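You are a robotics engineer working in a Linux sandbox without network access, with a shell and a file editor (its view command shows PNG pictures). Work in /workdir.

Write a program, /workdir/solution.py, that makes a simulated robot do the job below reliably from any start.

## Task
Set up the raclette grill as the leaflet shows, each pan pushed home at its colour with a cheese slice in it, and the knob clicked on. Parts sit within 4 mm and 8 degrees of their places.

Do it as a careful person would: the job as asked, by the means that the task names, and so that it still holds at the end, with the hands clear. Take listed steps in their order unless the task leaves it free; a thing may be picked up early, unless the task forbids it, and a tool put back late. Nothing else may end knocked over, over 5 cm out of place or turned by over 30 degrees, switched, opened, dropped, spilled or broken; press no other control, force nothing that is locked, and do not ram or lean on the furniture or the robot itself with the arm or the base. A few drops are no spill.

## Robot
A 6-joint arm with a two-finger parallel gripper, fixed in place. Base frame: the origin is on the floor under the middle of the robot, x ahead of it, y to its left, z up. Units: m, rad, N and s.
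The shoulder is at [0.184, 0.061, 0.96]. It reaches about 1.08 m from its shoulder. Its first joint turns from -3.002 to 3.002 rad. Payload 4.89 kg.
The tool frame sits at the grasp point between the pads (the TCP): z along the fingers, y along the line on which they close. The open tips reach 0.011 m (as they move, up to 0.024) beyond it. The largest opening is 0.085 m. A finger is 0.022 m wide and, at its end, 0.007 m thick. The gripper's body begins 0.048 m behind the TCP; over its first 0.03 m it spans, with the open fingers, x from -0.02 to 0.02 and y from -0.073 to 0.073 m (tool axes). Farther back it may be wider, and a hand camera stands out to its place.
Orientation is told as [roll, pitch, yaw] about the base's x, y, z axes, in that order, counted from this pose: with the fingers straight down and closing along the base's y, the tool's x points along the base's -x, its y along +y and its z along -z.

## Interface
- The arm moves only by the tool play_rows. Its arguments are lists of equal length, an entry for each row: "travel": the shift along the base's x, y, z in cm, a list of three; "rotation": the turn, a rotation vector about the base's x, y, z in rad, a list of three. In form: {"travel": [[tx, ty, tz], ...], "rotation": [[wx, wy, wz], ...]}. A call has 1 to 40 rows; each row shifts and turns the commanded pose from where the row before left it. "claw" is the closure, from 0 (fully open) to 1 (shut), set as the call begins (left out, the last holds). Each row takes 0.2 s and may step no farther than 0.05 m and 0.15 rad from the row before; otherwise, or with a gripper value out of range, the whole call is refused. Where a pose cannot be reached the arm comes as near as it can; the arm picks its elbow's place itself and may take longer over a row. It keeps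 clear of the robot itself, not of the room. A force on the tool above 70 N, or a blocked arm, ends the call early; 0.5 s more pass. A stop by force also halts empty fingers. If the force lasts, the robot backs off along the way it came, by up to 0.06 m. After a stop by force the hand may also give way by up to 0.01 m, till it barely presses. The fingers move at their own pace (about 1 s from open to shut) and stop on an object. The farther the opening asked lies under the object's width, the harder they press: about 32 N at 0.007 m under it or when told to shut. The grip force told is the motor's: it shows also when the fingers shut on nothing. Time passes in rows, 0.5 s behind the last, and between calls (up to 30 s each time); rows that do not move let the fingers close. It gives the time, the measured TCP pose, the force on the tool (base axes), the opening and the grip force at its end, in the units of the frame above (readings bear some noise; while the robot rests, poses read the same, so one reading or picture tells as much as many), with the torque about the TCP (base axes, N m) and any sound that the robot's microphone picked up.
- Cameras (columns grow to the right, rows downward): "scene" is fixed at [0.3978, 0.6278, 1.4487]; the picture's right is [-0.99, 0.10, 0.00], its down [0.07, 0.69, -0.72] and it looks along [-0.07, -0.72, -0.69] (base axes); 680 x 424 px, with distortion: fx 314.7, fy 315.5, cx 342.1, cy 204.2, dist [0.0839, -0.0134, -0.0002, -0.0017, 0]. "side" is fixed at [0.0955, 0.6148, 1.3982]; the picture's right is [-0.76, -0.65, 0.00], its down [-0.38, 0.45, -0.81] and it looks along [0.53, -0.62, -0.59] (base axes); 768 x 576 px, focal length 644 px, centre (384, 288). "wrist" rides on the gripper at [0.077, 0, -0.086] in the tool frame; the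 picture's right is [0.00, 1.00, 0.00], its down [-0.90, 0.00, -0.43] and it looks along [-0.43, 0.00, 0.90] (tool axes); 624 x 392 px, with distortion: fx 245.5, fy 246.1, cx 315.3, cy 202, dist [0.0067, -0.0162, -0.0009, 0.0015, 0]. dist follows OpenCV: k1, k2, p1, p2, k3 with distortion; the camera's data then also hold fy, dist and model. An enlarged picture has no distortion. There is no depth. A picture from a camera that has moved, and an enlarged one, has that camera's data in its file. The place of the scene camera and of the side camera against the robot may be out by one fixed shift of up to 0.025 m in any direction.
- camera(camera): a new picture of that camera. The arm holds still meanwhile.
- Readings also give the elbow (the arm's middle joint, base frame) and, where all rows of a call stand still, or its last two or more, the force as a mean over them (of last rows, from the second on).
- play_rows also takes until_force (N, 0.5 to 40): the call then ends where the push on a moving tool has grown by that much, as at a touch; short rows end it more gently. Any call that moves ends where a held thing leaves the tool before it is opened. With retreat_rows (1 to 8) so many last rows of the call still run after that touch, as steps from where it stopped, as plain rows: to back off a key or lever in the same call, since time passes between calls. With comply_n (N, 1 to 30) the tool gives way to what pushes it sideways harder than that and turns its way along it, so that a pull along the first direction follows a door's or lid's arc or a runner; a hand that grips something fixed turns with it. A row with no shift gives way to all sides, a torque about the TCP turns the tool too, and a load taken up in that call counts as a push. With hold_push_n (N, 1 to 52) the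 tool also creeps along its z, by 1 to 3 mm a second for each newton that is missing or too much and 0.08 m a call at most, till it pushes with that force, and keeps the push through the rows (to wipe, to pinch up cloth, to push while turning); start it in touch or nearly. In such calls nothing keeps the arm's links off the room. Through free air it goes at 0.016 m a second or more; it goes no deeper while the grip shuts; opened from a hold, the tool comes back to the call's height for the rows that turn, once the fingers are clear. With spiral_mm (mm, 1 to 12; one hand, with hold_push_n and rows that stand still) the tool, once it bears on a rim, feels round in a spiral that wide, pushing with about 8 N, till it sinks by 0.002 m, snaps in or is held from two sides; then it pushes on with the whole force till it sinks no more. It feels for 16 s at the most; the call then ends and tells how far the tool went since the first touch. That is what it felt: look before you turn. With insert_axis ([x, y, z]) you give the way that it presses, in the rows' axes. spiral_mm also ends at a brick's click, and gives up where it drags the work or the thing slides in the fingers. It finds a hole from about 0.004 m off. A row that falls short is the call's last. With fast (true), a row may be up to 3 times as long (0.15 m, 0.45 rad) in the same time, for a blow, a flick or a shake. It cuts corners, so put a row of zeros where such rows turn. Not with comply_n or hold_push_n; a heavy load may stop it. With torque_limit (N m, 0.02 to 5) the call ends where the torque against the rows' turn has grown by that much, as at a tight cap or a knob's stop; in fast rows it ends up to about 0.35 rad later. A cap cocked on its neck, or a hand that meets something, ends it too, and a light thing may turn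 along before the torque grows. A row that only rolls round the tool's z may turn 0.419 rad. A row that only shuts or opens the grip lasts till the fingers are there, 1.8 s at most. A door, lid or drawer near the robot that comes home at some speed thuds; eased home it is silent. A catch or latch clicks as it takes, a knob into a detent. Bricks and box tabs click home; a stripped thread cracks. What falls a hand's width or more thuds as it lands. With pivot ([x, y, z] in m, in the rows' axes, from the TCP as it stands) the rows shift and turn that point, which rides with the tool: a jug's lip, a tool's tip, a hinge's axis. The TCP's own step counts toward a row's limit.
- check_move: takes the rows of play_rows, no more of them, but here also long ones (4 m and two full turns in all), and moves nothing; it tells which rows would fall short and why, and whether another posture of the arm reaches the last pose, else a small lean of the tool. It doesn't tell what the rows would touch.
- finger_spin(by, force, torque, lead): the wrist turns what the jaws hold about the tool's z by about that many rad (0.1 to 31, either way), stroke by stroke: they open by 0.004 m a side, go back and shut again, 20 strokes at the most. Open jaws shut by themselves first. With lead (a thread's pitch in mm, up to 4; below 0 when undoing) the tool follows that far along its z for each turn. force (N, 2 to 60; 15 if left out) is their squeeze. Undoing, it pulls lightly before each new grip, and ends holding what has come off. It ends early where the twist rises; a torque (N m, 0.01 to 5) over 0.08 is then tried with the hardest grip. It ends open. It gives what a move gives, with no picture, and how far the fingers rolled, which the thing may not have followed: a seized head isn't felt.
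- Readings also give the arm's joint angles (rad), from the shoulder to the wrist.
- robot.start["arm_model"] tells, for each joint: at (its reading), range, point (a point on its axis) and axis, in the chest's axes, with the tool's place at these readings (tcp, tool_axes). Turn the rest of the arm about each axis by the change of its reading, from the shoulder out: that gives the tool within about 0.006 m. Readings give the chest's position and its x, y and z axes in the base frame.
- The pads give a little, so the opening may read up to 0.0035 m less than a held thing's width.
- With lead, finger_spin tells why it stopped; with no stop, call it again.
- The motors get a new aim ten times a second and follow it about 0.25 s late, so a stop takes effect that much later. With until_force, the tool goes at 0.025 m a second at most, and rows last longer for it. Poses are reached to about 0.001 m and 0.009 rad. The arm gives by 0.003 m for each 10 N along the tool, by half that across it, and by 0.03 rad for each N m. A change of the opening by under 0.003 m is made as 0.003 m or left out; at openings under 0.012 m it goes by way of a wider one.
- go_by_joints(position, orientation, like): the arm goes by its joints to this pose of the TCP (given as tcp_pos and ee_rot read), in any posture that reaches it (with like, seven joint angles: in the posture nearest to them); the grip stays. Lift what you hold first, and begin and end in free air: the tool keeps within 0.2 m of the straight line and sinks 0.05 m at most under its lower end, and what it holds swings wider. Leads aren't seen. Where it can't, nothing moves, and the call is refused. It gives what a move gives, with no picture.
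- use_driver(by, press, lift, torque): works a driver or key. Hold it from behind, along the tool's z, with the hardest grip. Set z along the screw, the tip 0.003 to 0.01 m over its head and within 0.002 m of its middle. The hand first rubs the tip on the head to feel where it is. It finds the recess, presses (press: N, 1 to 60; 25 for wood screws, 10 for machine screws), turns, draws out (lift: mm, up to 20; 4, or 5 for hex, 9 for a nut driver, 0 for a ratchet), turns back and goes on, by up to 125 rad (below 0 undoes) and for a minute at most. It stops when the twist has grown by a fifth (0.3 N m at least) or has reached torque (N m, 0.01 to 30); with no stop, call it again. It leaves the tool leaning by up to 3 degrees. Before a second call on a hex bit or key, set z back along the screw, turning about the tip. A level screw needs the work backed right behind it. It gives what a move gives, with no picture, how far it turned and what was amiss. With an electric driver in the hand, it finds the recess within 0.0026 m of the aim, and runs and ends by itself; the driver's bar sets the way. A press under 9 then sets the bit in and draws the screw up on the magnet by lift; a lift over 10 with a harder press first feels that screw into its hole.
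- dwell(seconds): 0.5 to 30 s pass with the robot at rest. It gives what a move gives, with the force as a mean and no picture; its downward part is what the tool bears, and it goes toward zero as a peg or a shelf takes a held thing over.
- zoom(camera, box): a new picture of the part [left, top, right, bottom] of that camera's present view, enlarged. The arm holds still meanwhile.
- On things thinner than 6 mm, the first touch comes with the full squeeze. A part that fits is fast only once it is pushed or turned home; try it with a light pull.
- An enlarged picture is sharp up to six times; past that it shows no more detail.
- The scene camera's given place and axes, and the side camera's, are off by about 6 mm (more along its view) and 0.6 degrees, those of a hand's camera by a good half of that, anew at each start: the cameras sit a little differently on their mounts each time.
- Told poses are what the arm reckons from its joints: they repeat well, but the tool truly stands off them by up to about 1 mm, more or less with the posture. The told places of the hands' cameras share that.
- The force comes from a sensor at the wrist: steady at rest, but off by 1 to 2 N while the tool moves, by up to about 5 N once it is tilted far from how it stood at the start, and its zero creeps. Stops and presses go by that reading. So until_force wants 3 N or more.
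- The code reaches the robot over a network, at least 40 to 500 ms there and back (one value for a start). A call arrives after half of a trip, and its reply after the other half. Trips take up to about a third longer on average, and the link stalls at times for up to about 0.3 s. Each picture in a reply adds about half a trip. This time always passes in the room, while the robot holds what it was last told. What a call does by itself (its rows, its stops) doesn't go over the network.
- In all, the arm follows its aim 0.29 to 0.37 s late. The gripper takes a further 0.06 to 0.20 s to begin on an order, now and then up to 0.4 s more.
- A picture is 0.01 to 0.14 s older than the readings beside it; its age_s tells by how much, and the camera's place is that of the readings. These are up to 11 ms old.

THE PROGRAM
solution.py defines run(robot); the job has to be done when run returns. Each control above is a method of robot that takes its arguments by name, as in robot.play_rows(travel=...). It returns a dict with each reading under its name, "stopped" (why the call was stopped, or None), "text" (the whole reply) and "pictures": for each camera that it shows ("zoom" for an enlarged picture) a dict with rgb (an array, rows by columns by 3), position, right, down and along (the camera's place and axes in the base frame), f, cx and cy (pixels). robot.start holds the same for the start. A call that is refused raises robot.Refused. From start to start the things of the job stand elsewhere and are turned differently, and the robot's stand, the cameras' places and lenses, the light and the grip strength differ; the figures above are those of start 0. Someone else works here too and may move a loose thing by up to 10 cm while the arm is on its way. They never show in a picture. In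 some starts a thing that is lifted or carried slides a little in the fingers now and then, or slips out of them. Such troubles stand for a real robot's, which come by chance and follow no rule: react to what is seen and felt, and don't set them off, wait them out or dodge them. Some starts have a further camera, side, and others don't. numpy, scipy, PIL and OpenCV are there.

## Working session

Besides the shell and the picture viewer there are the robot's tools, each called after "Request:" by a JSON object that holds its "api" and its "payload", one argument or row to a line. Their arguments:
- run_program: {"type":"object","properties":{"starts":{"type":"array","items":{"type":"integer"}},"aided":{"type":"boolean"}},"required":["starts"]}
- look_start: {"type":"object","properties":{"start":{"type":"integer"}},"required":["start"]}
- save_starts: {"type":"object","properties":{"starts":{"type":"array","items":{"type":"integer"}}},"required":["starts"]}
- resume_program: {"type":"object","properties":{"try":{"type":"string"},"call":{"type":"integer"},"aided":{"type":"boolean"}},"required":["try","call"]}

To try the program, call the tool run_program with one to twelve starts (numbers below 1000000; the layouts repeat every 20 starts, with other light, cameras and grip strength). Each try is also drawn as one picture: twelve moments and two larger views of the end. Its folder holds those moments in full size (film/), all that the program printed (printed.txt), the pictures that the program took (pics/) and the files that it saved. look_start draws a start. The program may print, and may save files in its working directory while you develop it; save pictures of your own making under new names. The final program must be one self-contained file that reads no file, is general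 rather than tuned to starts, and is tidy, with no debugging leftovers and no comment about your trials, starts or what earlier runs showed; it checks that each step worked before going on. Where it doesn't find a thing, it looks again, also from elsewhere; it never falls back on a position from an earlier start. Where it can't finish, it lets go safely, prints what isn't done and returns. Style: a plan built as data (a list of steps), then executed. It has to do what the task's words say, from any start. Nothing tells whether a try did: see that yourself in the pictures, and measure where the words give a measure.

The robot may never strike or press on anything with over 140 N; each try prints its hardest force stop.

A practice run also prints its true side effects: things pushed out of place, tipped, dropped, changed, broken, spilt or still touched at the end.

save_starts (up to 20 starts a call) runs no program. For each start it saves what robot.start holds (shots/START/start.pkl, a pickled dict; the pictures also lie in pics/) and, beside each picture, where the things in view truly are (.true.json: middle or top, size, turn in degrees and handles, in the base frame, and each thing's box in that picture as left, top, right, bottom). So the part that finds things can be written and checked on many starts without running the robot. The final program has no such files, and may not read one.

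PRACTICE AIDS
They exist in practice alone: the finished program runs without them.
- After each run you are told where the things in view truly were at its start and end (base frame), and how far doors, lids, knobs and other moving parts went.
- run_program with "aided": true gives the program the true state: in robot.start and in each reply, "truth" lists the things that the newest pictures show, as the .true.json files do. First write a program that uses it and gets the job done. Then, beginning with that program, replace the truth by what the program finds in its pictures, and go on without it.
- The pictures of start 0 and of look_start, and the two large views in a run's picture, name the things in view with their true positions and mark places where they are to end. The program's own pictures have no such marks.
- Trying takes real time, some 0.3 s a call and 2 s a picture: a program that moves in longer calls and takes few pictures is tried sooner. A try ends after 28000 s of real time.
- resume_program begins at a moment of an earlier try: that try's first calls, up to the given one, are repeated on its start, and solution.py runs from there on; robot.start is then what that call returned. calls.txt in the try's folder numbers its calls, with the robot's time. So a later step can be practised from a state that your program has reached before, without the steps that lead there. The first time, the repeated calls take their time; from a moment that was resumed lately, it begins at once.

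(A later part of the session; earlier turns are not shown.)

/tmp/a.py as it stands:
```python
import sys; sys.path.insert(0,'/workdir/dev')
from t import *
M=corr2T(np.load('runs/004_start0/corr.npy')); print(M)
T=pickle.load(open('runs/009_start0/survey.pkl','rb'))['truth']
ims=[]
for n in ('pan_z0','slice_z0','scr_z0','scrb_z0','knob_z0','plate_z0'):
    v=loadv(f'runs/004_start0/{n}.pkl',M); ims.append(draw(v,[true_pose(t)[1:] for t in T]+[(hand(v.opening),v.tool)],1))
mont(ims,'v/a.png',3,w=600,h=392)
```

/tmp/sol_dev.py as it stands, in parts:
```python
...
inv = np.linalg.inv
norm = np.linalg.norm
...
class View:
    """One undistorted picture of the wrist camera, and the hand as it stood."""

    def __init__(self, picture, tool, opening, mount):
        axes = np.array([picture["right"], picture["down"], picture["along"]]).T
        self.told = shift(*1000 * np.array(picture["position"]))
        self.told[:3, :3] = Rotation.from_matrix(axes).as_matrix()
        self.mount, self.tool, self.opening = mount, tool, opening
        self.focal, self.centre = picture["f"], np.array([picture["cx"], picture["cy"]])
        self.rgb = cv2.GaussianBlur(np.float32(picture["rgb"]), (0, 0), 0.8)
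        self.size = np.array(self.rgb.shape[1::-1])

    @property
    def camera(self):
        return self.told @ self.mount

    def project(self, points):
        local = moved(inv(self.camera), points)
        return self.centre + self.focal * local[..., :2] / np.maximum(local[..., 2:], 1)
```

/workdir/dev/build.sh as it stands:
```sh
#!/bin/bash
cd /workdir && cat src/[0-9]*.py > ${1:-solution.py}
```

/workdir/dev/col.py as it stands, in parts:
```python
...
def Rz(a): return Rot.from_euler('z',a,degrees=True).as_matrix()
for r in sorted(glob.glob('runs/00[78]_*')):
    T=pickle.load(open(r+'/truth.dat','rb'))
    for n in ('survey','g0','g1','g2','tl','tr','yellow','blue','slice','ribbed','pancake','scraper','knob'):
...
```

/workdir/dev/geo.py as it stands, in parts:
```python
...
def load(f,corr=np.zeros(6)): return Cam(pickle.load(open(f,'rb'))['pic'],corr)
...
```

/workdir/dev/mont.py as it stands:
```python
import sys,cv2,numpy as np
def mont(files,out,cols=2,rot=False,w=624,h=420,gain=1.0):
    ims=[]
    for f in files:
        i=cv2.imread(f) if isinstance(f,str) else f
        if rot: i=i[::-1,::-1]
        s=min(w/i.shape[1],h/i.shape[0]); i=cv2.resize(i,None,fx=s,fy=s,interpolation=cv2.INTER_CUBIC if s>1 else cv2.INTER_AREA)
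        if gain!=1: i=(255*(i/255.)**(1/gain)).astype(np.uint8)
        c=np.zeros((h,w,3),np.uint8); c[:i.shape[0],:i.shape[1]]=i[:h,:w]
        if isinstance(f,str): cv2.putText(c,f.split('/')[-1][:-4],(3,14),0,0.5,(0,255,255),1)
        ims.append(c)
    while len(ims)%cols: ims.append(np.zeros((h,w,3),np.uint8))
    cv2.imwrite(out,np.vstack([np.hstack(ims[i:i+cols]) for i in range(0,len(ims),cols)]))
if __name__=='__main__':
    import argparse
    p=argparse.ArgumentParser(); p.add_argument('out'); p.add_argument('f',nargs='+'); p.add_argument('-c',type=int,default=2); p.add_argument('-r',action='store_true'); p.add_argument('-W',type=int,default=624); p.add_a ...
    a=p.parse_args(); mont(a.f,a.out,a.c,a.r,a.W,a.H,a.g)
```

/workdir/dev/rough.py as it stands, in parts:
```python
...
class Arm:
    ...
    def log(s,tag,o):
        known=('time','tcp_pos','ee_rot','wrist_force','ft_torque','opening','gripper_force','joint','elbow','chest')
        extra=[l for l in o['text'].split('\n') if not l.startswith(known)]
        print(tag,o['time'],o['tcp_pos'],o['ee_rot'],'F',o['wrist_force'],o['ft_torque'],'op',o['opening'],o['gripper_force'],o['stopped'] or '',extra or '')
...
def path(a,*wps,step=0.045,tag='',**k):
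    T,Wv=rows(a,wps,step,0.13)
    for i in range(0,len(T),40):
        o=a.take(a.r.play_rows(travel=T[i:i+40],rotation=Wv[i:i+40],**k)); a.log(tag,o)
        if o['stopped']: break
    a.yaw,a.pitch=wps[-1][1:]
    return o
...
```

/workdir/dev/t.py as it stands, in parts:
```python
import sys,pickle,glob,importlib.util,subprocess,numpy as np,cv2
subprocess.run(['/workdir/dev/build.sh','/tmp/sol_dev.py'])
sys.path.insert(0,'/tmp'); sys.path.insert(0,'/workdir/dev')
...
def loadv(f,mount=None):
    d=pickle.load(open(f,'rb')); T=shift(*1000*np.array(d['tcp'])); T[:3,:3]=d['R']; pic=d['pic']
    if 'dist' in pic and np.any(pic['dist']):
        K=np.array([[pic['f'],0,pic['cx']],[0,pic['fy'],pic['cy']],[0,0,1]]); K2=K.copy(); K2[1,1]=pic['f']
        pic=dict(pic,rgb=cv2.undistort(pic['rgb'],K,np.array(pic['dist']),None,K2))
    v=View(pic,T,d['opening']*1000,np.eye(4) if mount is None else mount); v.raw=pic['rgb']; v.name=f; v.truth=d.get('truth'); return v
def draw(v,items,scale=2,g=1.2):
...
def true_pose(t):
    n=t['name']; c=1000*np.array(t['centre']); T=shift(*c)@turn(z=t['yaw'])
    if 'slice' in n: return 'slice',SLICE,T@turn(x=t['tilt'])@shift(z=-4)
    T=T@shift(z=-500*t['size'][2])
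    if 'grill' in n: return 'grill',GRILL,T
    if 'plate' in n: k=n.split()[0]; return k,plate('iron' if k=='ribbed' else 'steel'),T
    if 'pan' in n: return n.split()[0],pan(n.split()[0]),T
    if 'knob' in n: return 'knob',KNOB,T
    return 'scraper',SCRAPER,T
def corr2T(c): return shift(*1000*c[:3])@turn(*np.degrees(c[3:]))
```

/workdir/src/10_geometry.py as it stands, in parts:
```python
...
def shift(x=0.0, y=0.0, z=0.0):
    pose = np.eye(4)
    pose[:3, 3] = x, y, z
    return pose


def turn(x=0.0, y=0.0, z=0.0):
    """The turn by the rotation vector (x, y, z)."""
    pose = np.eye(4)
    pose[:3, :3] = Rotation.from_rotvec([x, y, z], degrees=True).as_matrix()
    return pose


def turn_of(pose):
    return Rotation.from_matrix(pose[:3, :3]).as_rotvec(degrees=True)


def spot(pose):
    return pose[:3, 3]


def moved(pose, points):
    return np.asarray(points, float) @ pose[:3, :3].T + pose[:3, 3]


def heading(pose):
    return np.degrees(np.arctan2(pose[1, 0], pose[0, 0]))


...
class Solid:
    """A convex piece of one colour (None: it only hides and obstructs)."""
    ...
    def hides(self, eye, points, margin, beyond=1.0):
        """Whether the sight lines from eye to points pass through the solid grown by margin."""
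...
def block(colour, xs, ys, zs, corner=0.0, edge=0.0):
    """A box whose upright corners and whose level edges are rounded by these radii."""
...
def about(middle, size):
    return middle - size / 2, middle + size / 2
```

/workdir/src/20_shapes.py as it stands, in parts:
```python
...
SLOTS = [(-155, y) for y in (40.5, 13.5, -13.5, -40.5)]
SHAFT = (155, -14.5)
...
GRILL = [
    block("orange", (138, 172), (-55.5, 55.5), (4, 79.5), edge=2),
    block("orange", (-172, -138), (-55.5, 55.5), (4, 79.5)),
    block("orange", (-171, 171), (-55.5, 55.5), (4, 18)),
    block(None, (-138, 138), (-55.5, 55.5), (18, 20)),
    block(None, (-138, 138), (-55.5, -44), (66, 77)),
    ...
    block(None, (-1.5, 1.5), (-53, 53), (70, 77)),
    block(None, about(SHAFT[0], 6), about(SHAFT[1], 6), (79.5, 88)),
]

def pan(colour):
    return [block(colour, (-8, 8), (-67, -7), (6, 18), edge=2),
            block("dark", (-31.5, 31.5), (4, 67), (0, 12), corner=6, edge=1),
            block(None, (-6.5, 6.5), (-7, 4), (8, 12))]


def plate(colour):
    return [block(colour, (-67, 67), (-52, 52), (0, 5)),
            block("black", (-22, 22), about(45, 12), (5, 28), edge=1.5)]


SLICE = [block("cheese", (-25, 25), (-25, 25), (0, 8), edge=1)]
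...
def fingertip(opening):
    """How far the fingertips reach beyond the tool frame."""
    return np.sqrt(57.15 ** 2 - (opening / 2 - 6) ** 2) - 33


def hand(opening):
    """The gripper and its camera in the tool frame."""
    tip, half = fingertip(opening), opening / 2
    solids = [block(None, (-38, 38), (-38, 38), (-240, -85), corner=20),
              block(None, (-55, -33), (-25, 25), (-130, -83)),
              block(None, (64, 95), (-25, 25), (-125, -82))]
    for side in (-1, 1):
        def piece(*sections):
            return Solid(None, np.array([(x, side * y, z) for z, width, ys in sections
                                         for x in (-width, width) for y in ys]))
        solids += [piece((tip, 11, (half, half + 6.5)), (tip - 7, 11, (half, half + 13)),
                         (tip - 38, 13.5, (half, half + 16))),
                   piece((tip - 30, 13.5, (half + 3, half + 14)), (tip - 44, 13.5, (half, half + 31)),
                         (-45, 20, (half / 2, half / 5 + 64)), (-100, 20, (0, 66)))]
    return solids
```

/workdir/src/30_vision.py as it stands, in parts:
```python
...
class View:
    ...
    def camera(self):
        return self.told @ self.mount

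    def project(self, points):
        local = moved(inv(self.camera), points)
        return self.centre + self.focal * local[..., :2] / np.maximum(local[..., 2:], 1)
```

View /workdir/v/a.png

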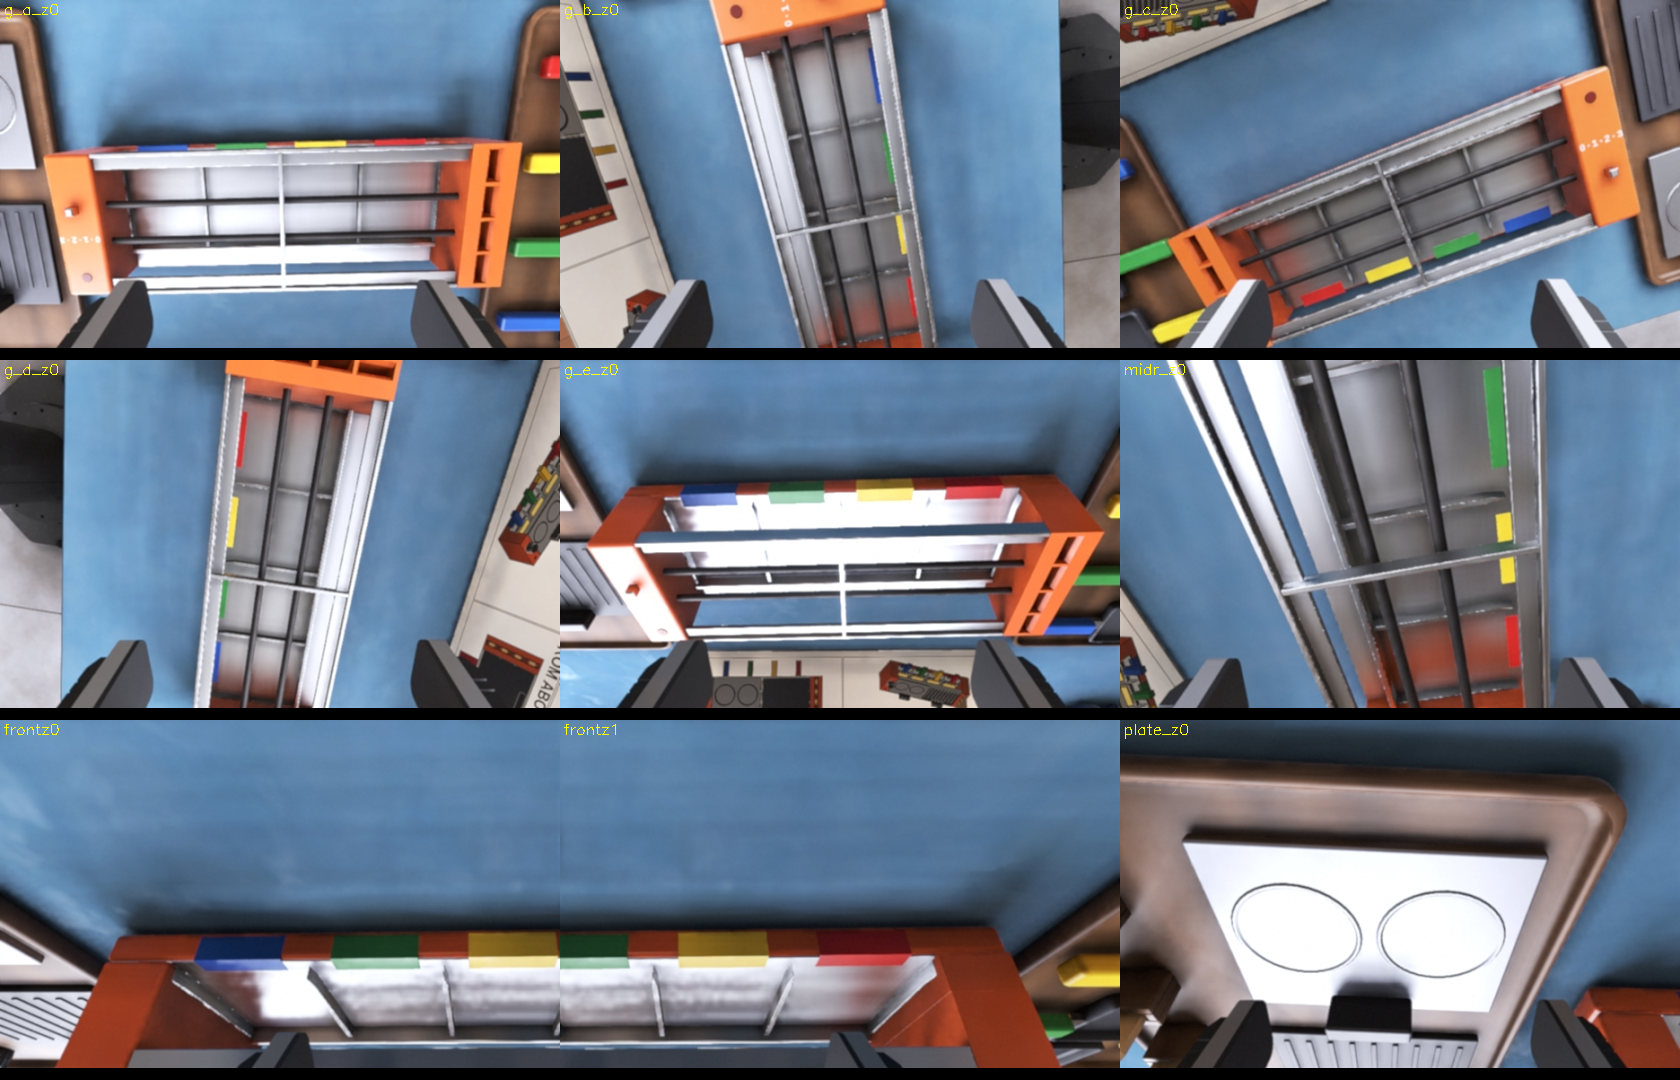

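```bash
cd /workdir && sed -i "s/d\['opening'\]\*1000/d.get('opening',0.085)*1000/" dev/t.py && python3 /tmp/a.py && echo ok
```

```text
[[ 1.   -0.   -0.    0.84]
 [ 0.    1.    0.01  1.62]
 [ 0.   -0.01  1.    1.97]
 [ 0.    0.    0.    1.  ]]
ok
```

View /workdir/v/a.png

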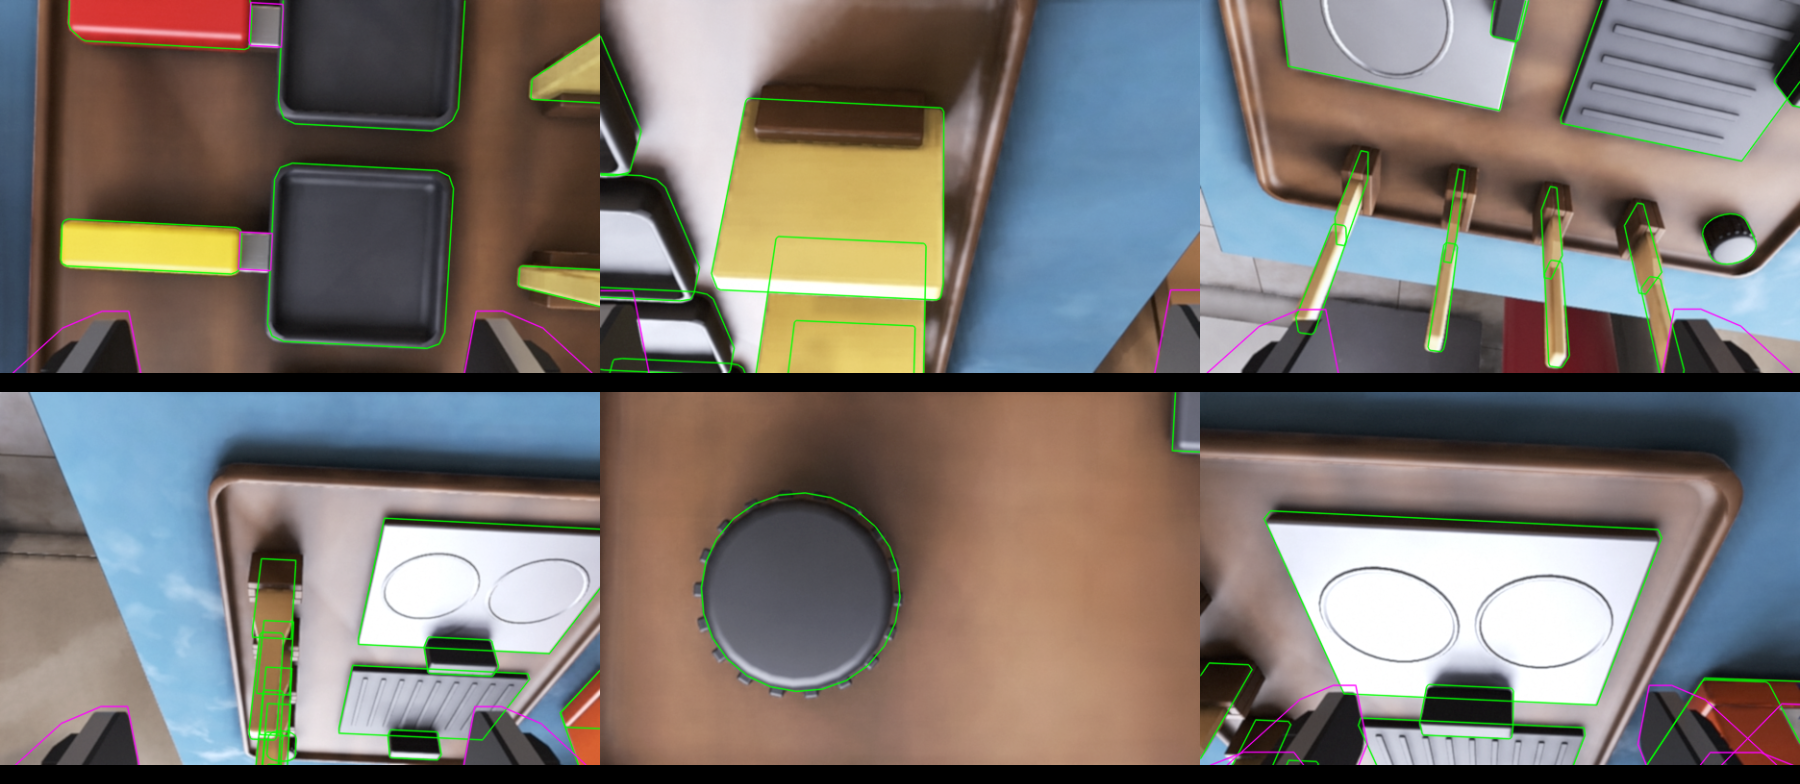

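```bash
cd /workdir && cat > dev/labels.py <<'EOF'
from t import *
def feats(rgb):
    x=np.log(rgb+12.); return np.stack([x[...,0]-x[...,1],x[...,1]-x[...,2],x.mean(-1)],-1)
def label(v,T,rng):
    items=[true_pose(t) for t in T]; sol=[]
    for k,sh,P in items:
        for s in sh: sol.append((s.colour or 'x',moved(P,s.points)))
        if k=='slice' and abs(P[2,2])<0.1: sol.append(('x',moved(shift(*(moved(P,[0,0,4])*[1,1,0])),block(None,(-11,11),(-22,22),(746,759)).points)))
        if k=='scraper': sol.append(('x',moved(P,block(None,(-15,15),(-10,10),(0,26)).points)))
        if k=='grill':
            for y in (40.5,13.5,-13.5,-40.5): sol.append(('X',moved(P,block(None,(-161,-149),(y-13,y+13),(79,80)).points)))
            sol.append(('X',moved(P,block(None,(-130,130),(-57,-45),(4,21)).points))); sol.append(('X',moved(P,block(None,(138,172),(-20,45),(79,80)).points)))
    for s in hand(v.opening): sol.append(('X',moved(v.tool,s.points)))
    H,W=v.rgb.shape[:2]; eye=spot(v.camera); M={}
    for c,P in sol:
        L=moved(inv(v.camera),P)
        if L[:,2].min()<5: continue
        m=np.zeros((H,W),np.uint8); cv2.fillConvexPoly(m,np.int32(cv2.convexHull(np.float32(v.project(P)))),1)
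        M.setdefault(c,np.zeros((H,W),np.uint8)); M[c]|=m
    k=int(max(2,2.0*v.focal/(eye[2]-760))); K=np.ones((2*k+1,2*k+1),np.uint8); D={c:cv2.dilate(m,K) for c,m in M.items()}
    F=feats(v.rgb); out={}
    for c,m in M.items():
        if c in 'xX': continue
        m=cv2.erode(m,K)
        for c2,d in D.items():
            if c2!=c and not (c=='black' and c2 in('iron','steel')): m=m&(1-d)
        out[c]=m
    free=1-np.max(list(D.values()),0)
    u,w=np.meshgrid(np.arange(W),np.arange(H)); r=np.stack([(u-v.centre[0])/v.focal,(w-v.centre[1])/v.focal,np.ones_like(u)],-1)@v.camera[:3,:3].T
    Q=eye+r*((746-eye[2])/np.minimum(r[...,2],-1e-3))[...,None]
    tray=np.zeros((H,W),bool)
    for names in (('raclette pan','slice'),('plate','scraper','knob')):
        C=1000*np.array([t['centre'] for t in T if any(n in t['name'] for n in names)]); lo,hi=C.min(0)-[15,15,0],C.max(0)+[15,15,0]
        tray|=(Q[...,0]>lo[0])&(Q[...,0]<hi[0])&(Q[...,1]>lo[1])&(Q[...,1]<hi[1])
    G=[P for k,_,P in items if k=='grill'][0]; L=moved(inv(G),Q)
    out['tray']=free&tray; out['table']=free&(abs(L[...,0])<130)&(L[...,1]>-140)&(L[...,1]<95)
    res={}
    for c,m in out.items():
        x=F[m>0]
        if len(x)>30: res[c]=x[rng.choice(len(x),min(len(x),300),replace=False)]
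    return res
if __name__=='__main__':
    rng=np.random.default_rng(0); data={}
    for d in sorted(glob.glob('runs/00[78]_*')):
        T=pickle.load(open(d+'/truth.dat','rb'))
        for f in sorted(glob.glob(d+'/*.pkl')):
            for c,x in label(loadv(f),T,rng).items(): data.setdefault(d,{}).setdefault(c,[]).append(x)
    data={d:{c:np.vstack(x) for c,x in D.items()} for d,D in data.items()}
    pickle.dump(data,open('dev/colours.dat','wb'))
    cols=dict(orange=(0,128,255),red=(0,0,255),yellow=(0,255,255),green=(0,200,0),blue=(255,0,0),dark=(90,90,90),black=(0,0,0),iron=(128,0,128),steel=(200,200,200),cheese=(0,170,170),wood=(255,0,255),tray=(20,60,120),table=(255,200,100))
    ims=[]
    for d,D in data.items():
        for mode in (0,):
            im=np.full((500,450,3),255,np.uint8)
            for c in ['tray','table','orange']+[c for c in D if c not in('tray','table','orange')]:
                x=D[c]
                for p in x[::2]: cv2.circle(im,(int(130+p[0]*230),int(330-p[1]*230)),0,cols[c],-1)
            cv2.line(im,(130,0),(130,500),(0,0,0)); cv2.line(im,(0,330),(450,330),(0,0,0)); cv2.putText(im,d[5:],(5,490),0,0.5,(0,0,0)); ims.append(im)
    mont(ims,'v/a.png',4,w=450,h=500)
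EOF
python3 dev/labels.py
```

```text
(no output)
```

View /workdir/v/a.png

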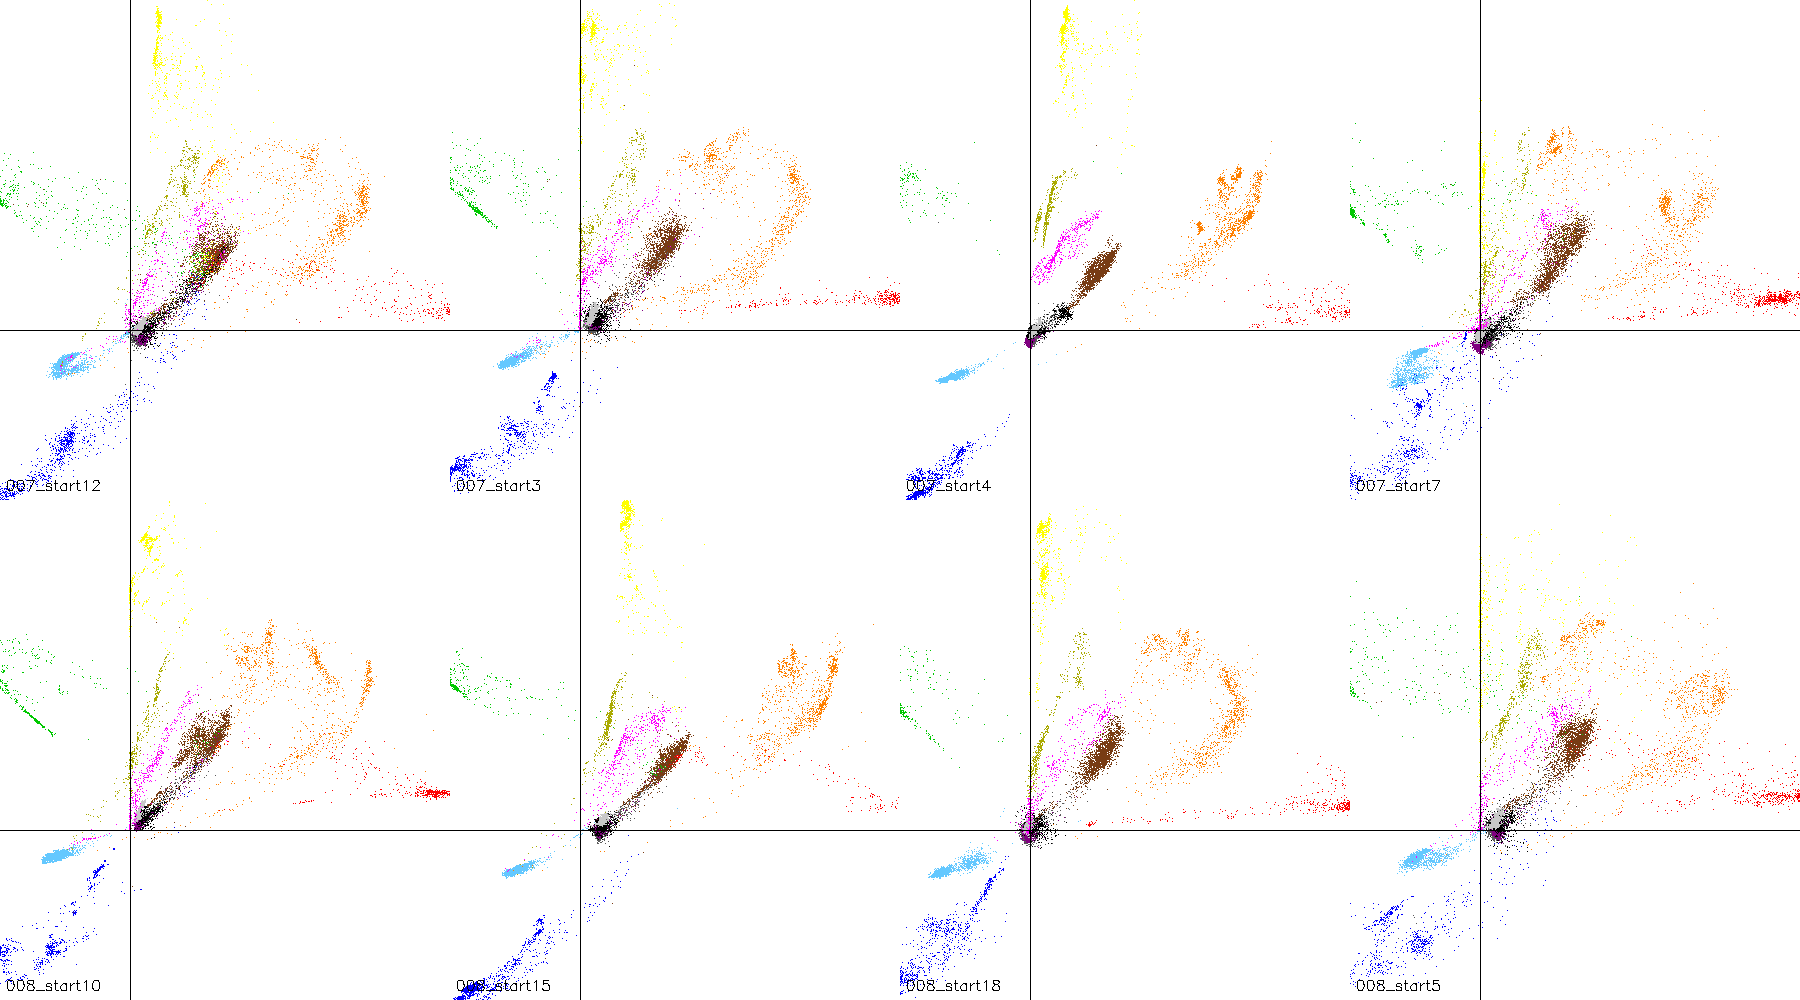

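```bash
cd /workdir && cat > /tmp/a.py <<'EOF'
import sys; sys.path.insert(0,'/workdir/dev')
from t import *
import os
order='survey g0 fing g1 g2 tl_full tl yellow blue slice tr_full tr ribbed pancake scraper knob'.split()
for d in sorted(glob.glob('runs/00[78]_*')):
    T=pickle.load(open(d+'/truth.dat','rb')); seen=set()
    for n in order:
        if not os.path.exists(f'{d}/{n}.pkl'): continue
        D=pickle.load(open(f'{d}/{n}.pkl','rb'))
        for t in D['truth'] or []:
            c=[u for u in T if u['name']==t['name']]; u=min(c,key=lambda u:np.linalg.norm(np.subtract(u['centre'],t['centre'])))
            e=np.linalg.norm(np.subtract(u['centre'],t['centre']))
            if e>0.003 and (t['name'],tuple(u['centre'])) not in seen:
                seen.add((t['name'],tuple(u['centre']))); print(d,n,t['name'],u['centre'],u['yaw'],'->',t['centre'],t['yaw'],t['tilt'],'tcp',D['tcp'])
EOF
python3 /tmp/a.py
```

```text
(no output)
```

```bash
cd /workdir && cat > dev/palette.py <<'EOF'
import pickle,numpy as np
from scipy.cluster.vq import kmeans2
from scipy.spatial import cKDTree
data=pickle.load(open('/workdir/dev/colours.dat','rb'))
X={}
for D in data.values():
    for c,x in D.items(): X.setdefault('grey' if c in('dark','black','iron','steel') else c,[]).append(x)
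X={c:np.vstack(x) for c,x in X.items()}
rng=np.random.default_rng(0); Wt=np.array([1,1,0.2])
X={c:x[rng.choice(len(x),4000)] for c,x in X.items()}
A=np.vstack(list(X.values()))*Wt; L=np.repeat(np.arange(len(X)),4000); tree=cKDTree(A)
K=dict(orange=9,red=5,yellow=5,green=5,blue=5,grey=5,cheese=6,wood=6,tray=6,table=4)
for i,c in enumerate(X):
    x=X[c]*Wt; _,nn=tree.query(x,40); x=x[(L[nn]==i).mean(1)>0.4]
    best=None
    for s in range(8):
        m,l=kmeans2(x,K[c],minit='++',seed=s); e=np.linalg.norm(x-m[l],axis=1).mean()
        if best is None or e<best[0]: best=e,m,l
    e,m,l=best; m=m/Wt; m=m[np.argsort(m[:,2])]
    g=m[:,2]-(m[:,0]-m[:,1])/3; rgb=np.clip(np.exp(np.c_[g+m[:,0],g,g-m[:,1]])-12,0,255).round().astype(int)
    print(f'    "{c}": "'+' '.join('%02x%02x%02x'%tuple(r) for r in rgb)+'",')
EOF
python3 dev/palette.py
```

```text
    "grey": "100d0d 2b2929 47474a 595350 95918f",
    "green": "222812 2a4e21 388837 4da34d 6ebb6b",
    "blue": "131e39 1d3777 5b6481 366ccd 4f6db2",
    "tray": "2a1d14 4d2f1e 513727 98613c aa7852 937764",
    "table": "2e3d49 3d5b72 5b8094 8bb3c6",
    "orange": "5a2418 712614 512b23 922d13 d24f23 d65b32 e46a2b f58a3a fbad4b",
    "red": "c41f1a d12922 af372d d9332b a65246",
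    "yellow": "5e3e10 d6ad24 f4dd36 f0e149 fdfb7c",
    "wood": "a77643 d1a96a d8ba85 e4d4a5 f6f3d7 f0f6f4",
    "cheese": "664e25 aa8537 cbad57 dcc675 d6d6a9 ece297",
```

```bash
cd /workdir && cat > src/30_vision.py <<'EOF'
# ---------------------------------------------------------------- seeing

SHADES = {  # how each material looks, from deep shade to glare
    "grey": "100d0d 2b2929 47474a 595350 95918f e0e0e0",
    "green": "222812 2a4e21 388837 4da34d 6ebb6b",
    "blue": "131e39 1d3777 5b6481 366ccd 4f6db2",
    "tray": "2a1d14 4d2f1e 513727 98613c aa7852 937764",
    "table": "2e3d49 3d5b72 5b8094 8bb3c6",
    "orange": "5a2418 712614 512b23 922d13 d24f23 d65b32 e46a2b f58a3a fbad4b",
    "red": "c41f1a d12922 af372d d9332b a65246",
    "yellow": "5e3e10 d6ad24 f4dd36 f0e149 fdfb7c",
    "wood": "a77643 d1a96a d8ba85 e4d4a5 f6f3d7",
    "cheese": "664e25 aa8537 cbad57 dcc675 d6d6a9 ece297",
}


def colour_tables():
    """For each material, how likely it is at each colour of a 64 x 64 x 64 cube."""
    def tint(rgb):
        r, g, b = np.log(np.float32(rgb) + 12).T
        return np.stack([r - g, g - b, (r + g + b) / 15], axis=1)

    cube = tint(np.indices((64, 64, 64)).reshape(3, -1).T * 4 + 2)
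    likeness = {}
    for name, shades in SHADES.items():
        tints = tint([list(bytes.fromhex(shade)) for shade in shades.split()])
        gaps = [norm(cube - one, axis=1) / (0.06 + 0.08 * norm(one[:2])) for one in tints]
        likeness[name] = (1 + np.min(gaps, axis=0) ** 2 / 4) ** -4
    total = sum(likeness.values()) + 1e-4
    return {name: np.float32(value / total).reshape(64, 64, 64) for name, value in likeness.items()}


COLOURS = colour_tables()


def sample(image, pixels):
    flat = np.float32(pixels).reshape(len(pixels), -1, 2)
    values = cv2.remap(image, flat, None, cv2.INTER_LINEAR, borderMode=cv2.BORDER_REPLICATE)
    return values.reshape(pixels.shape[:-1] + image.shape[2:])


class View:
    """One undistorted picture of the wrist camera, and the hand as it stood."""

    def __init__(self, picture, tool, opening, mount):
        axes = np.array([picture["right"], picture["down"], picture["along"]]).T
        self.told = shift(*1000 * np.array(picture["position"]))
        self.told[:3, :3] = Rotation.from_matrix(axes).as_matrix()
        self.mount, self.tool, self.opening = mount, tool, opening
        self.focal, self.centre = picture["f"], np.array([picture["cx"], picture["cy"]])
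        self.rgb = cv2.GaussianBlur(np.float32(picture["rgb"]), (0, 0), 0.8)
        self.size = np.array(self.rgb.shape[1::-1])
        self.hand = (hand(opening), tool)
        self.maps = {}

    @property
    def camera(self):
        return self.told @ self.mount

    def project(self, points):
        local = moved(inv(self.camera), points)
        return self.centre + self.focal * local[..., :2] / np.maximum(local[..., 2:], 1)

    def frames(self, pixels, margin=3):
        return ((pixels > margin) & (pixels < self.size - 1 - margin)).all(axis=-1)

    def map(self, colour):
        """Each pixel's likeness to a colour; "line" is an edge between any two colours."""
        if colour not in self.maps:
            if colour == "line":
                self.maps[colour] = np.zeros(self.rgb.shape[:2], np.float32)
            elif colour == "black":
                self.maps[colour] = self.map("grey") * np.exp(-self.rgb.mean(axis=2) / 90)
            else:
                r, g, b = np.moveaxis(np.uint8(self.rgb) // 4, 2, 0)
                self.maps[colour] = COLOURS[colour][r, g, b]
        return self.maps[colour]


def outline(view, shape, pose, screens=(), spacing=6.0):
    """Points on the unhidden outline of each solid: (colour, points, outward directions)."""
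    eye = spot(view.camera)
    pieces = []
    for solid in shape:
        if solid.colour:
            corners = moved(pose, solid.points)
            pixels = view.project(corners)
            ring = cv2.convexHull(np.float32(pixels), returnPoints=False)[:, 0]
            ring = np.append(ring, ring[0])
            way = np.r_[0, np.cumsum(norm(np.diff(pixels[ring], axis=0), axis=1))]
            stops = np.linspace(0, way[-1], int(np.clip(way[-1] / spacing, 8, 250)), endpoint=False)
            side = np.searchsorted(way, stops, side="right") - 1
            run = corners[ring[side + 1]] - corners[ring[side]]
            points = corners[ring[side]] + run * ((stops - way[side]) / np.diff(way)[side])[:, None]
            outward = np.cross(run, points - eye)
            pieces.append((solid, points, outward / norm(outward, axis=1)[:, None]))
    owners = np.concatenate([[shape.index(solid)] * len(points) for solid, points, _ in pieces])
    colours = np.array([shape[owner].colour for owner in owners])
    points, outward = (np.vstack([piece[k] for piece in pieces]) for k in (1, 2))
    seen = np.ones(len(points), bool)
    for solids, place in [(shape, pose), *screens]:
        own = solids is shape and place is pose
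        local_eye, local = moved(inv(place), eye), moved(inv(place), points + 0.6 * outward)
        rays = (local - local_eye) / norm(local - local_eye, axis=1)[:, None]
        for index, solid in enumerate(solids):
            near = norm(np.cross(rays, solid.middle - local_eye), axis=1) < solid.radius + 2
            near &= seen & ~(own & (owners == index))
            if near.any():
                blends = (colours[near] == solid.colour) & (solid.colour != "line")
                seen[near] = ~solid.hides(local_eye, local[near], -0.2 if own else 1.0,
                                          np.where(blends, 1.1, 1.0)[:, None])
    return colours[seen], points[seen], outward[seen]


@dataclass
class Edges:
    """What a picture shows along an outline."""
    points: np.ndarray
    outward: np.ndarray
    gap: np.ndarray       # from the outline outward to the edge found
    trust: np.ndarray     # 0 to 1: how sharp that edge is, and how well its colours suit
    noise: np.ndarray

    def weights(self, reach):
        return self.trust / (1 + (self.gap / np.maximum(self.noise, reach / 4)) ** 2) / self.noise ** 2

    def support(self):
        return np.minimum(self.trust * 2.5, 1) * np.exp(-(self.gap / self.noise) ** 2 / 8)


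def find_edges(view, shape, pose, reach, screens=()):
    """The likeliest edge within reach of each point of the outline."""
    colours, points, outward = outline(view, shape, pose, screens)
    framed = view.frames(view.project(points))
    colours, points, outward = colours[framed], points[framed], outward[framed]
    if not len(points):
        return Edges(points, outward, *np.zeros((3, 0)))
    across = view.project(points + outward) - view.project(points)
    pixel = 1 / norm(across, axis=1)
    side = int(np.clip(0.8 / np.median(pixel), 2, 5))
    span = int(reach / np.median(pixel)) + 2 + side
    steps = np.arange(-span, span + 1)
    path = view.project(points)[:, None] + (across * pixel[:, None])[:, None] * steps[:, None]
    rgb = sample(view.rgb, path)
    slope = norm(np.gradient(rgb, axis=1), axis=2)
    sharp = slope / (slope + 0.03 * (rgb.mean(axis=2) + 40))
    suits = np.full(slope.shape, 0.5)
    for colour in set(colours) - {"line"}:
        likeness = sample(view.map(colour), path[colours == colour])
        drop = np.roll(likeness, side, axis=1) - np.roll(likeness, -side, axis=1)
        suits[colours == colour] = np.clip(0.1 * np.roll(likeness, side, axis=1) + drop, 0.02, 1)
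    peak = (slope >= np.roll(slope, 1, axis=1)) & (slope > np.roll(slope, -1, axis=1))
    trust = sharp ** 2 * suits * peak * (abs(steps) <= span - side)
    best = np.argmax(trust * np.exp(-(steps / (span - side)) ** 2), axis=1).clip(1, 2 * span - 1)
    rows = np.arange(len(points))
    before, top, after = (slope[rows, best + k] for k in (-1, 0, 1))
    fine = np.clip((after - before) / (2 * (2 * top - before - after) + 1e-6), -0.5, 0.5)
    return Edges(points, outward, (steps[best] + fine) * pixel, trust[rows, best], np.hypot(0.25, 0.5 * pixel))


def levers(edges, frame):
    """How each edge point moves outward with a shift and a turn of frame."""
    outward = edges.outward @ frame[:3, :3]
    return np.c_[outward, np.radians(np.cross(moved(inv(frame), edges.points), outward))]


def twist(amounts):
    return shift(*amounts[:3]) @ turn(*amounts[3:])


REACHES = (5, 4, 3, 2, 1.5, 1, 1)
INDEPENDENT = 0.1  # neighbouring outline points err alike, so each counts for less


def fit(views, shape, pose, spread, frame=None, screens=(), reaches=REACHES):
    """Refines a pose, which may be out by spread along and about the axes of frame.

    Gives the pose and the share of its outline that the pictures bear out.
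    """
    frame = shift(*spot(pose)) if frame is None else frame
    relative, amounts = inv(frame) @ pose, np.zeros(6)
    stiffness = np.diag(1 / np.maximum(spread, 1e-3) ** 2)
    for reach in reaches:
        normal, pull = stiffness.copy(), -stiffness @ amounts
        for view in views:
            edges = find_edges(view, shape, pose, reach, [view.hand, *screens])
            rows = levers(edges, frame @ shift(*amounts[:3]))
            weighted = rows.T * edges.weights(reach) * INDEPENDENT
            normal, pull = normal + weighted @ rows, pull + weighted @ edges.gap
        amounts = amounts + np.linalg.solve(normal, pull)
        pose = frame @ twist(amounts) @ relative
    support = np.concatenate([find_edges(view, shape, pose, 1, [view.hand, *screens]).support() for view in views])
    return pose, support.sum() / (len(support) + 10)


def calibrate(views, grill):
    """Finds how the camera truly sits on the hand, together with the grill's pose."""
    start, amounts = grill, np.zeros(12)
    stiffness = np.diag(1 / np.array([20, 20, 20, 0.01, 0.01, 5] + [3] * 3 + [0.5] * 3) ** 2)
    for reach in (8, 8, 6) + REACHES:
        normal, pull = stiffness.copy(), -stiffness @ amounts
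        for view in views:
            for shape, pose, screens in ((GRILL, grill, [view.hand]), (pads(view.opening), view.tool, [])):
                edges = find_edges(view, shape, pose, reach, screens)
                rows = np.c_[levers(edges, grill) * (shape is GRILL), -levers(edges, view.camera)]
                weighted = rows.T * edges.weights(reach) * INDEPENDENT
                normal, pull = normal + weighted @ rows, pull + weighted @ edges.gap
        amounts = amounts + np.linalg.solve(normal, pull)
        grill = start @ twist(amounts[:6])
        for view in views:
            view.mount = twist(amounts[6:])
    return views[0].mount, grill


def search(view, shape, poses, offsets, grain, screens=()):
    """For each pose, the offset at which the shape's colour best fills its outline: (score, pose)."""
    found, blurred = [], {}
    pixel = norm(spot(poses[0]) - spot(view.camera)) / view.focal
    for pose in poses:
        colours, points, outward = outline(view, shape, pose, screens, 2 * grain / pixel)
        scores, count = np.zeros(len(offsets)), np.sum((colours != "line") & (colours != "black"))
        for colour in set(colours) - {"line", "black"}:
            if colour not in blurred:
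                blurred[colour] = cv2.GaussianBlur(view.map(colour), (0, 0), 0.4 * grain / pixel)
            rim, step = points[colours == colour], 0.8 * grain * outward[colours == colour]
            inner, outer = (view.project(offsets[:, None] + rim + k * step) for k in (-1, 1))
            contrast = sample(blurred[colour], inner) - sample(blurred[colour], outer)
            scores += (contrast * view.frames(outer, 0)).sum(axis=1) / (count + 5)
        found.append((scores.max(), shift(*offsets[scores.argmax()]) @ pose))
    return found


EOF
python3 - <<'EOF'
s=open('/workdir/src/20_shapes.py').read()
s=s.replace('''    block(None, about(SHAFT[0], 6), about(SHAFT[1], 6), (79.5, 88)),
]''','''    block("line", about(SHAFT[0], 6), about(SHAFT[1], 6), (79.5, 88)),
    *[block("line", about(x, 11), about(y, 24.5), (79.5, 79.6)) for x, y in SLOTS],
]''')
s=s.replace('block("dark"','block("grey"')
s=s.replace('''def plate(colour):
    return [block(colour, (-67, 67), (-52, 52), (0, 5)),
            block("black", (-22, 22), about(45, 12), (5, 28), edge=1.5)]

''','''PLATE = [block("grey", (-67, 67), (-52, 52), (0, 5)),
         block("black", (-22, 22), about(45, 12), (5, 28), edge=1.5)]
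RIBBED = PLATE + [block("line", about(x, 3), (-44, 30), (5, 7)) for x in np.linspace(-56, 56, 9)]
PANCAKE = PLATE + [block("line", about(x, 54), about(-6, 54), (5, 6), corner=27) for x in (-32, 32)]''')
s=s.replace('''def hand(opening):''','''def pads(opening):
    tip = fingertip(opening)
    return [block("line", (-11, 11), about(side * (opening / 2 + 3.25), 6.5), (tip - 37.5, tip)) for side in (-1, 1)]


def hand(opening):''')
open('/workdir/src/20_shapes.py','w').write(s)
s=open('/workdir/dev/t.py').read()
s=s.replace("plate('iron' if k=='ribbed' else 'steel')","RIBBED if k=='ribbed' else PANCAKE")
s+='''
def show_edges(v,shape,pose,screens=(),reach=1,scale=1,im=None):
    if im is None: im=draw(v,[],scale)
    e=find_edges(v,shape,pose,reach,list(screens)); sup=e.support()
    for p,q,s in zip(v.project(e.points),v.project(e.points+e.outward*e.gap[:,None]),sup):
        cv2.circle(im,tuple(np.int32(((p+.5)*scale-.5)*16)),16,(0,int(255*s),int(255*(1-s))),-1,cv2.LINE_AA,4)
    return im
'''
open('/workdir/dev/t.py','w').write(s)
EOF
cat > /tmp/a.py <<'EOF'
import sys; sys.path.insert(0,'/workdir/dev')
from t import *
import time
d='runs/007_start3'; T=pickle.load(open(d+'/truth.dat','rb')); G=true_pose(T[0])[2]
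V=[loadv(f'{d}/{n}.pkl') for n in ('g0','g1','g2','fing')]
t0=time.time(); M,G2=calibrate(V,G); print(time.time()-t0,spot(M),turn_of(M),spot(G2)-spot(G),heading(G2))
ims=[]
for v in V:
    im=show_edges(v,GRILL,G2,[v.hand]); ims.append(show_edges(v,pads(v.opening),v.tool,im=im))
for n in ('ribbed','pancake'):
    v=loadv(f'{d}/{n}.pkl',M); k,sh,P=[true_pose(t) for t in T if n in t['name']][0]; ims.append(draw(v,[(sh,P)],1))
mont(ims,'v/a.png',3,w=624,h=392)
EOF
python3 /tmp/a.py
```

```text
0.3940565586090088 [ 2.14 -0.22  0.81] [ 0.01  0.13 -0.15] [0. 0. 0.] -89.99999999999999
```

View /workdir/v/a.png

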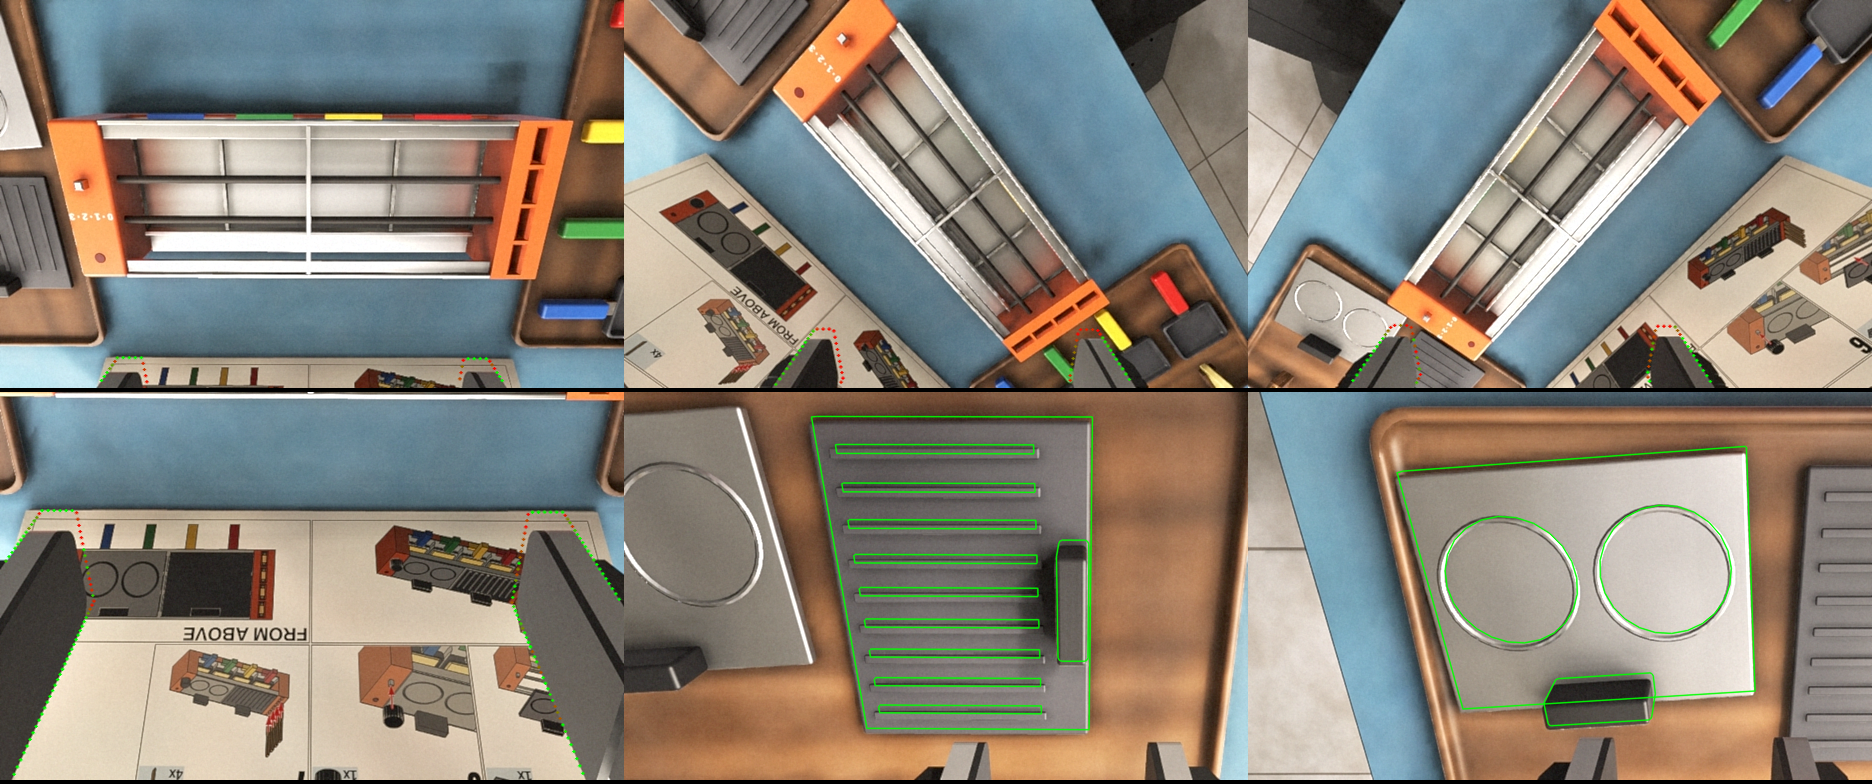

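```bash
cd /workdir && python3 - <<'EOF'
s=open('/workdir/src/20_shapes.py').read()
a=s.index('def pads(opening):')
s=s[:a]+'''def pads(opening):
    """The two finger pads in the tool frame; their corners are rounded."""
    tip = fingertip(opening)
    flat = [block("line", (-11, 11), (tip - 37.5, tip), about(side * (opening / 2 + 3.25), 6.5), corner=PC)
            for side in (-1, 1)]
    return [Solid("line", solid.points[:, [0, 2, 1]]) for solid in flat]


def fingers(opening):
    """Bounds of the two fingers and their links in the tool frame."""
    tip, half = fingertip(opening), opening / 2

    def piece(side, *sections):
        return Solid(None, [(x, side * y, z) for z, width, ys in sections for x in (-width, width) for y in ys])

    return [solid for side in (-1, 1) for solid in (
        piece(side, (tip, 9, (half, half + 6.5)), (tip - 7, 11, (half, half + 13)), (tip - 38, 13.5, (half, half + 16))),
        piece(side, (tip - 30, 13.5, (half + 3, half + 14)), (tip - 44, 13.5, (half, half + 31)),
              (-45, 20, (half / 2, half / 5 + 64)), (-100, 20, (0, 66))))]


PC = 4
HAND = [block(None, (-38, 38), (-38, 38), (-240, -85), corner=20), block(None, (-55, -33), (-25, 25), (-130, -83))]
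CAMERA = [block(None, (64, 95), (-25, 25), (-125, -82))]


'''
open('/workdir/src/20_shapes.py','w').write(s)
s=open('/workdir/src/30_vision.py').read()
s=s.replace("(hand(opening), tool)","(HAND + fingers(opening), tool)")
open('/workdir/src/30_vision.py','w').write(s)
EOF
sed -i 's/hand(v.opening)/v.hand[0]/' dev/labels.py
cat > /tmp/a.py <<'EOF'
import sys; sys.path.insert(0,'/workdir/dev')
from t import *
import time
M0=corr2T(np.load('runs/004_start0/corr.npy')); print('sift',spot(M0),turn_of(M0))
T=pickle.load(open('runs/009_start0/survey.pkl','rb'))['truth']; G=true_pose(T[0])[2]
V=[loadv(f'runs/004_start0/{n}.pkl') for n in 'g_a_z0 g_a2_z0 g_b_z0 g_b2_z0 g_c_z0 g_d_z0 g_e_z0 slots_z0 shaft_z0 shaftb_z0'.split()]
pd=S.pads; S.pads=lambda o:[block('line',(0,1),(0,1),(-900,-899))]
M,G2=calibrate(V,G); print(spot(M),turn_of(M),spot(G2)-spot(G),heading(G2))
S.pads=pd
ims=[show_edges(V[i],GRILL,G2,[V[i].hand]) for i in (0,4,6,7,8)]
v=V[0]; im=draw(v,[(pads(v.opening),v.tool)],3); ims.append(im[-392:,150:774])
mont(ims,'v/a.png',3,w=624,h=392)
EOF
python3 /tmp/a.py
```

```text
sift [0.84 1.62 1.97] [-0.36 -0.18  0.16]
[0.56 1.6  1.43] [-0.42 -0.16  0.14] [-0.71 -0.58  0.15] -88.6711940298384
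```

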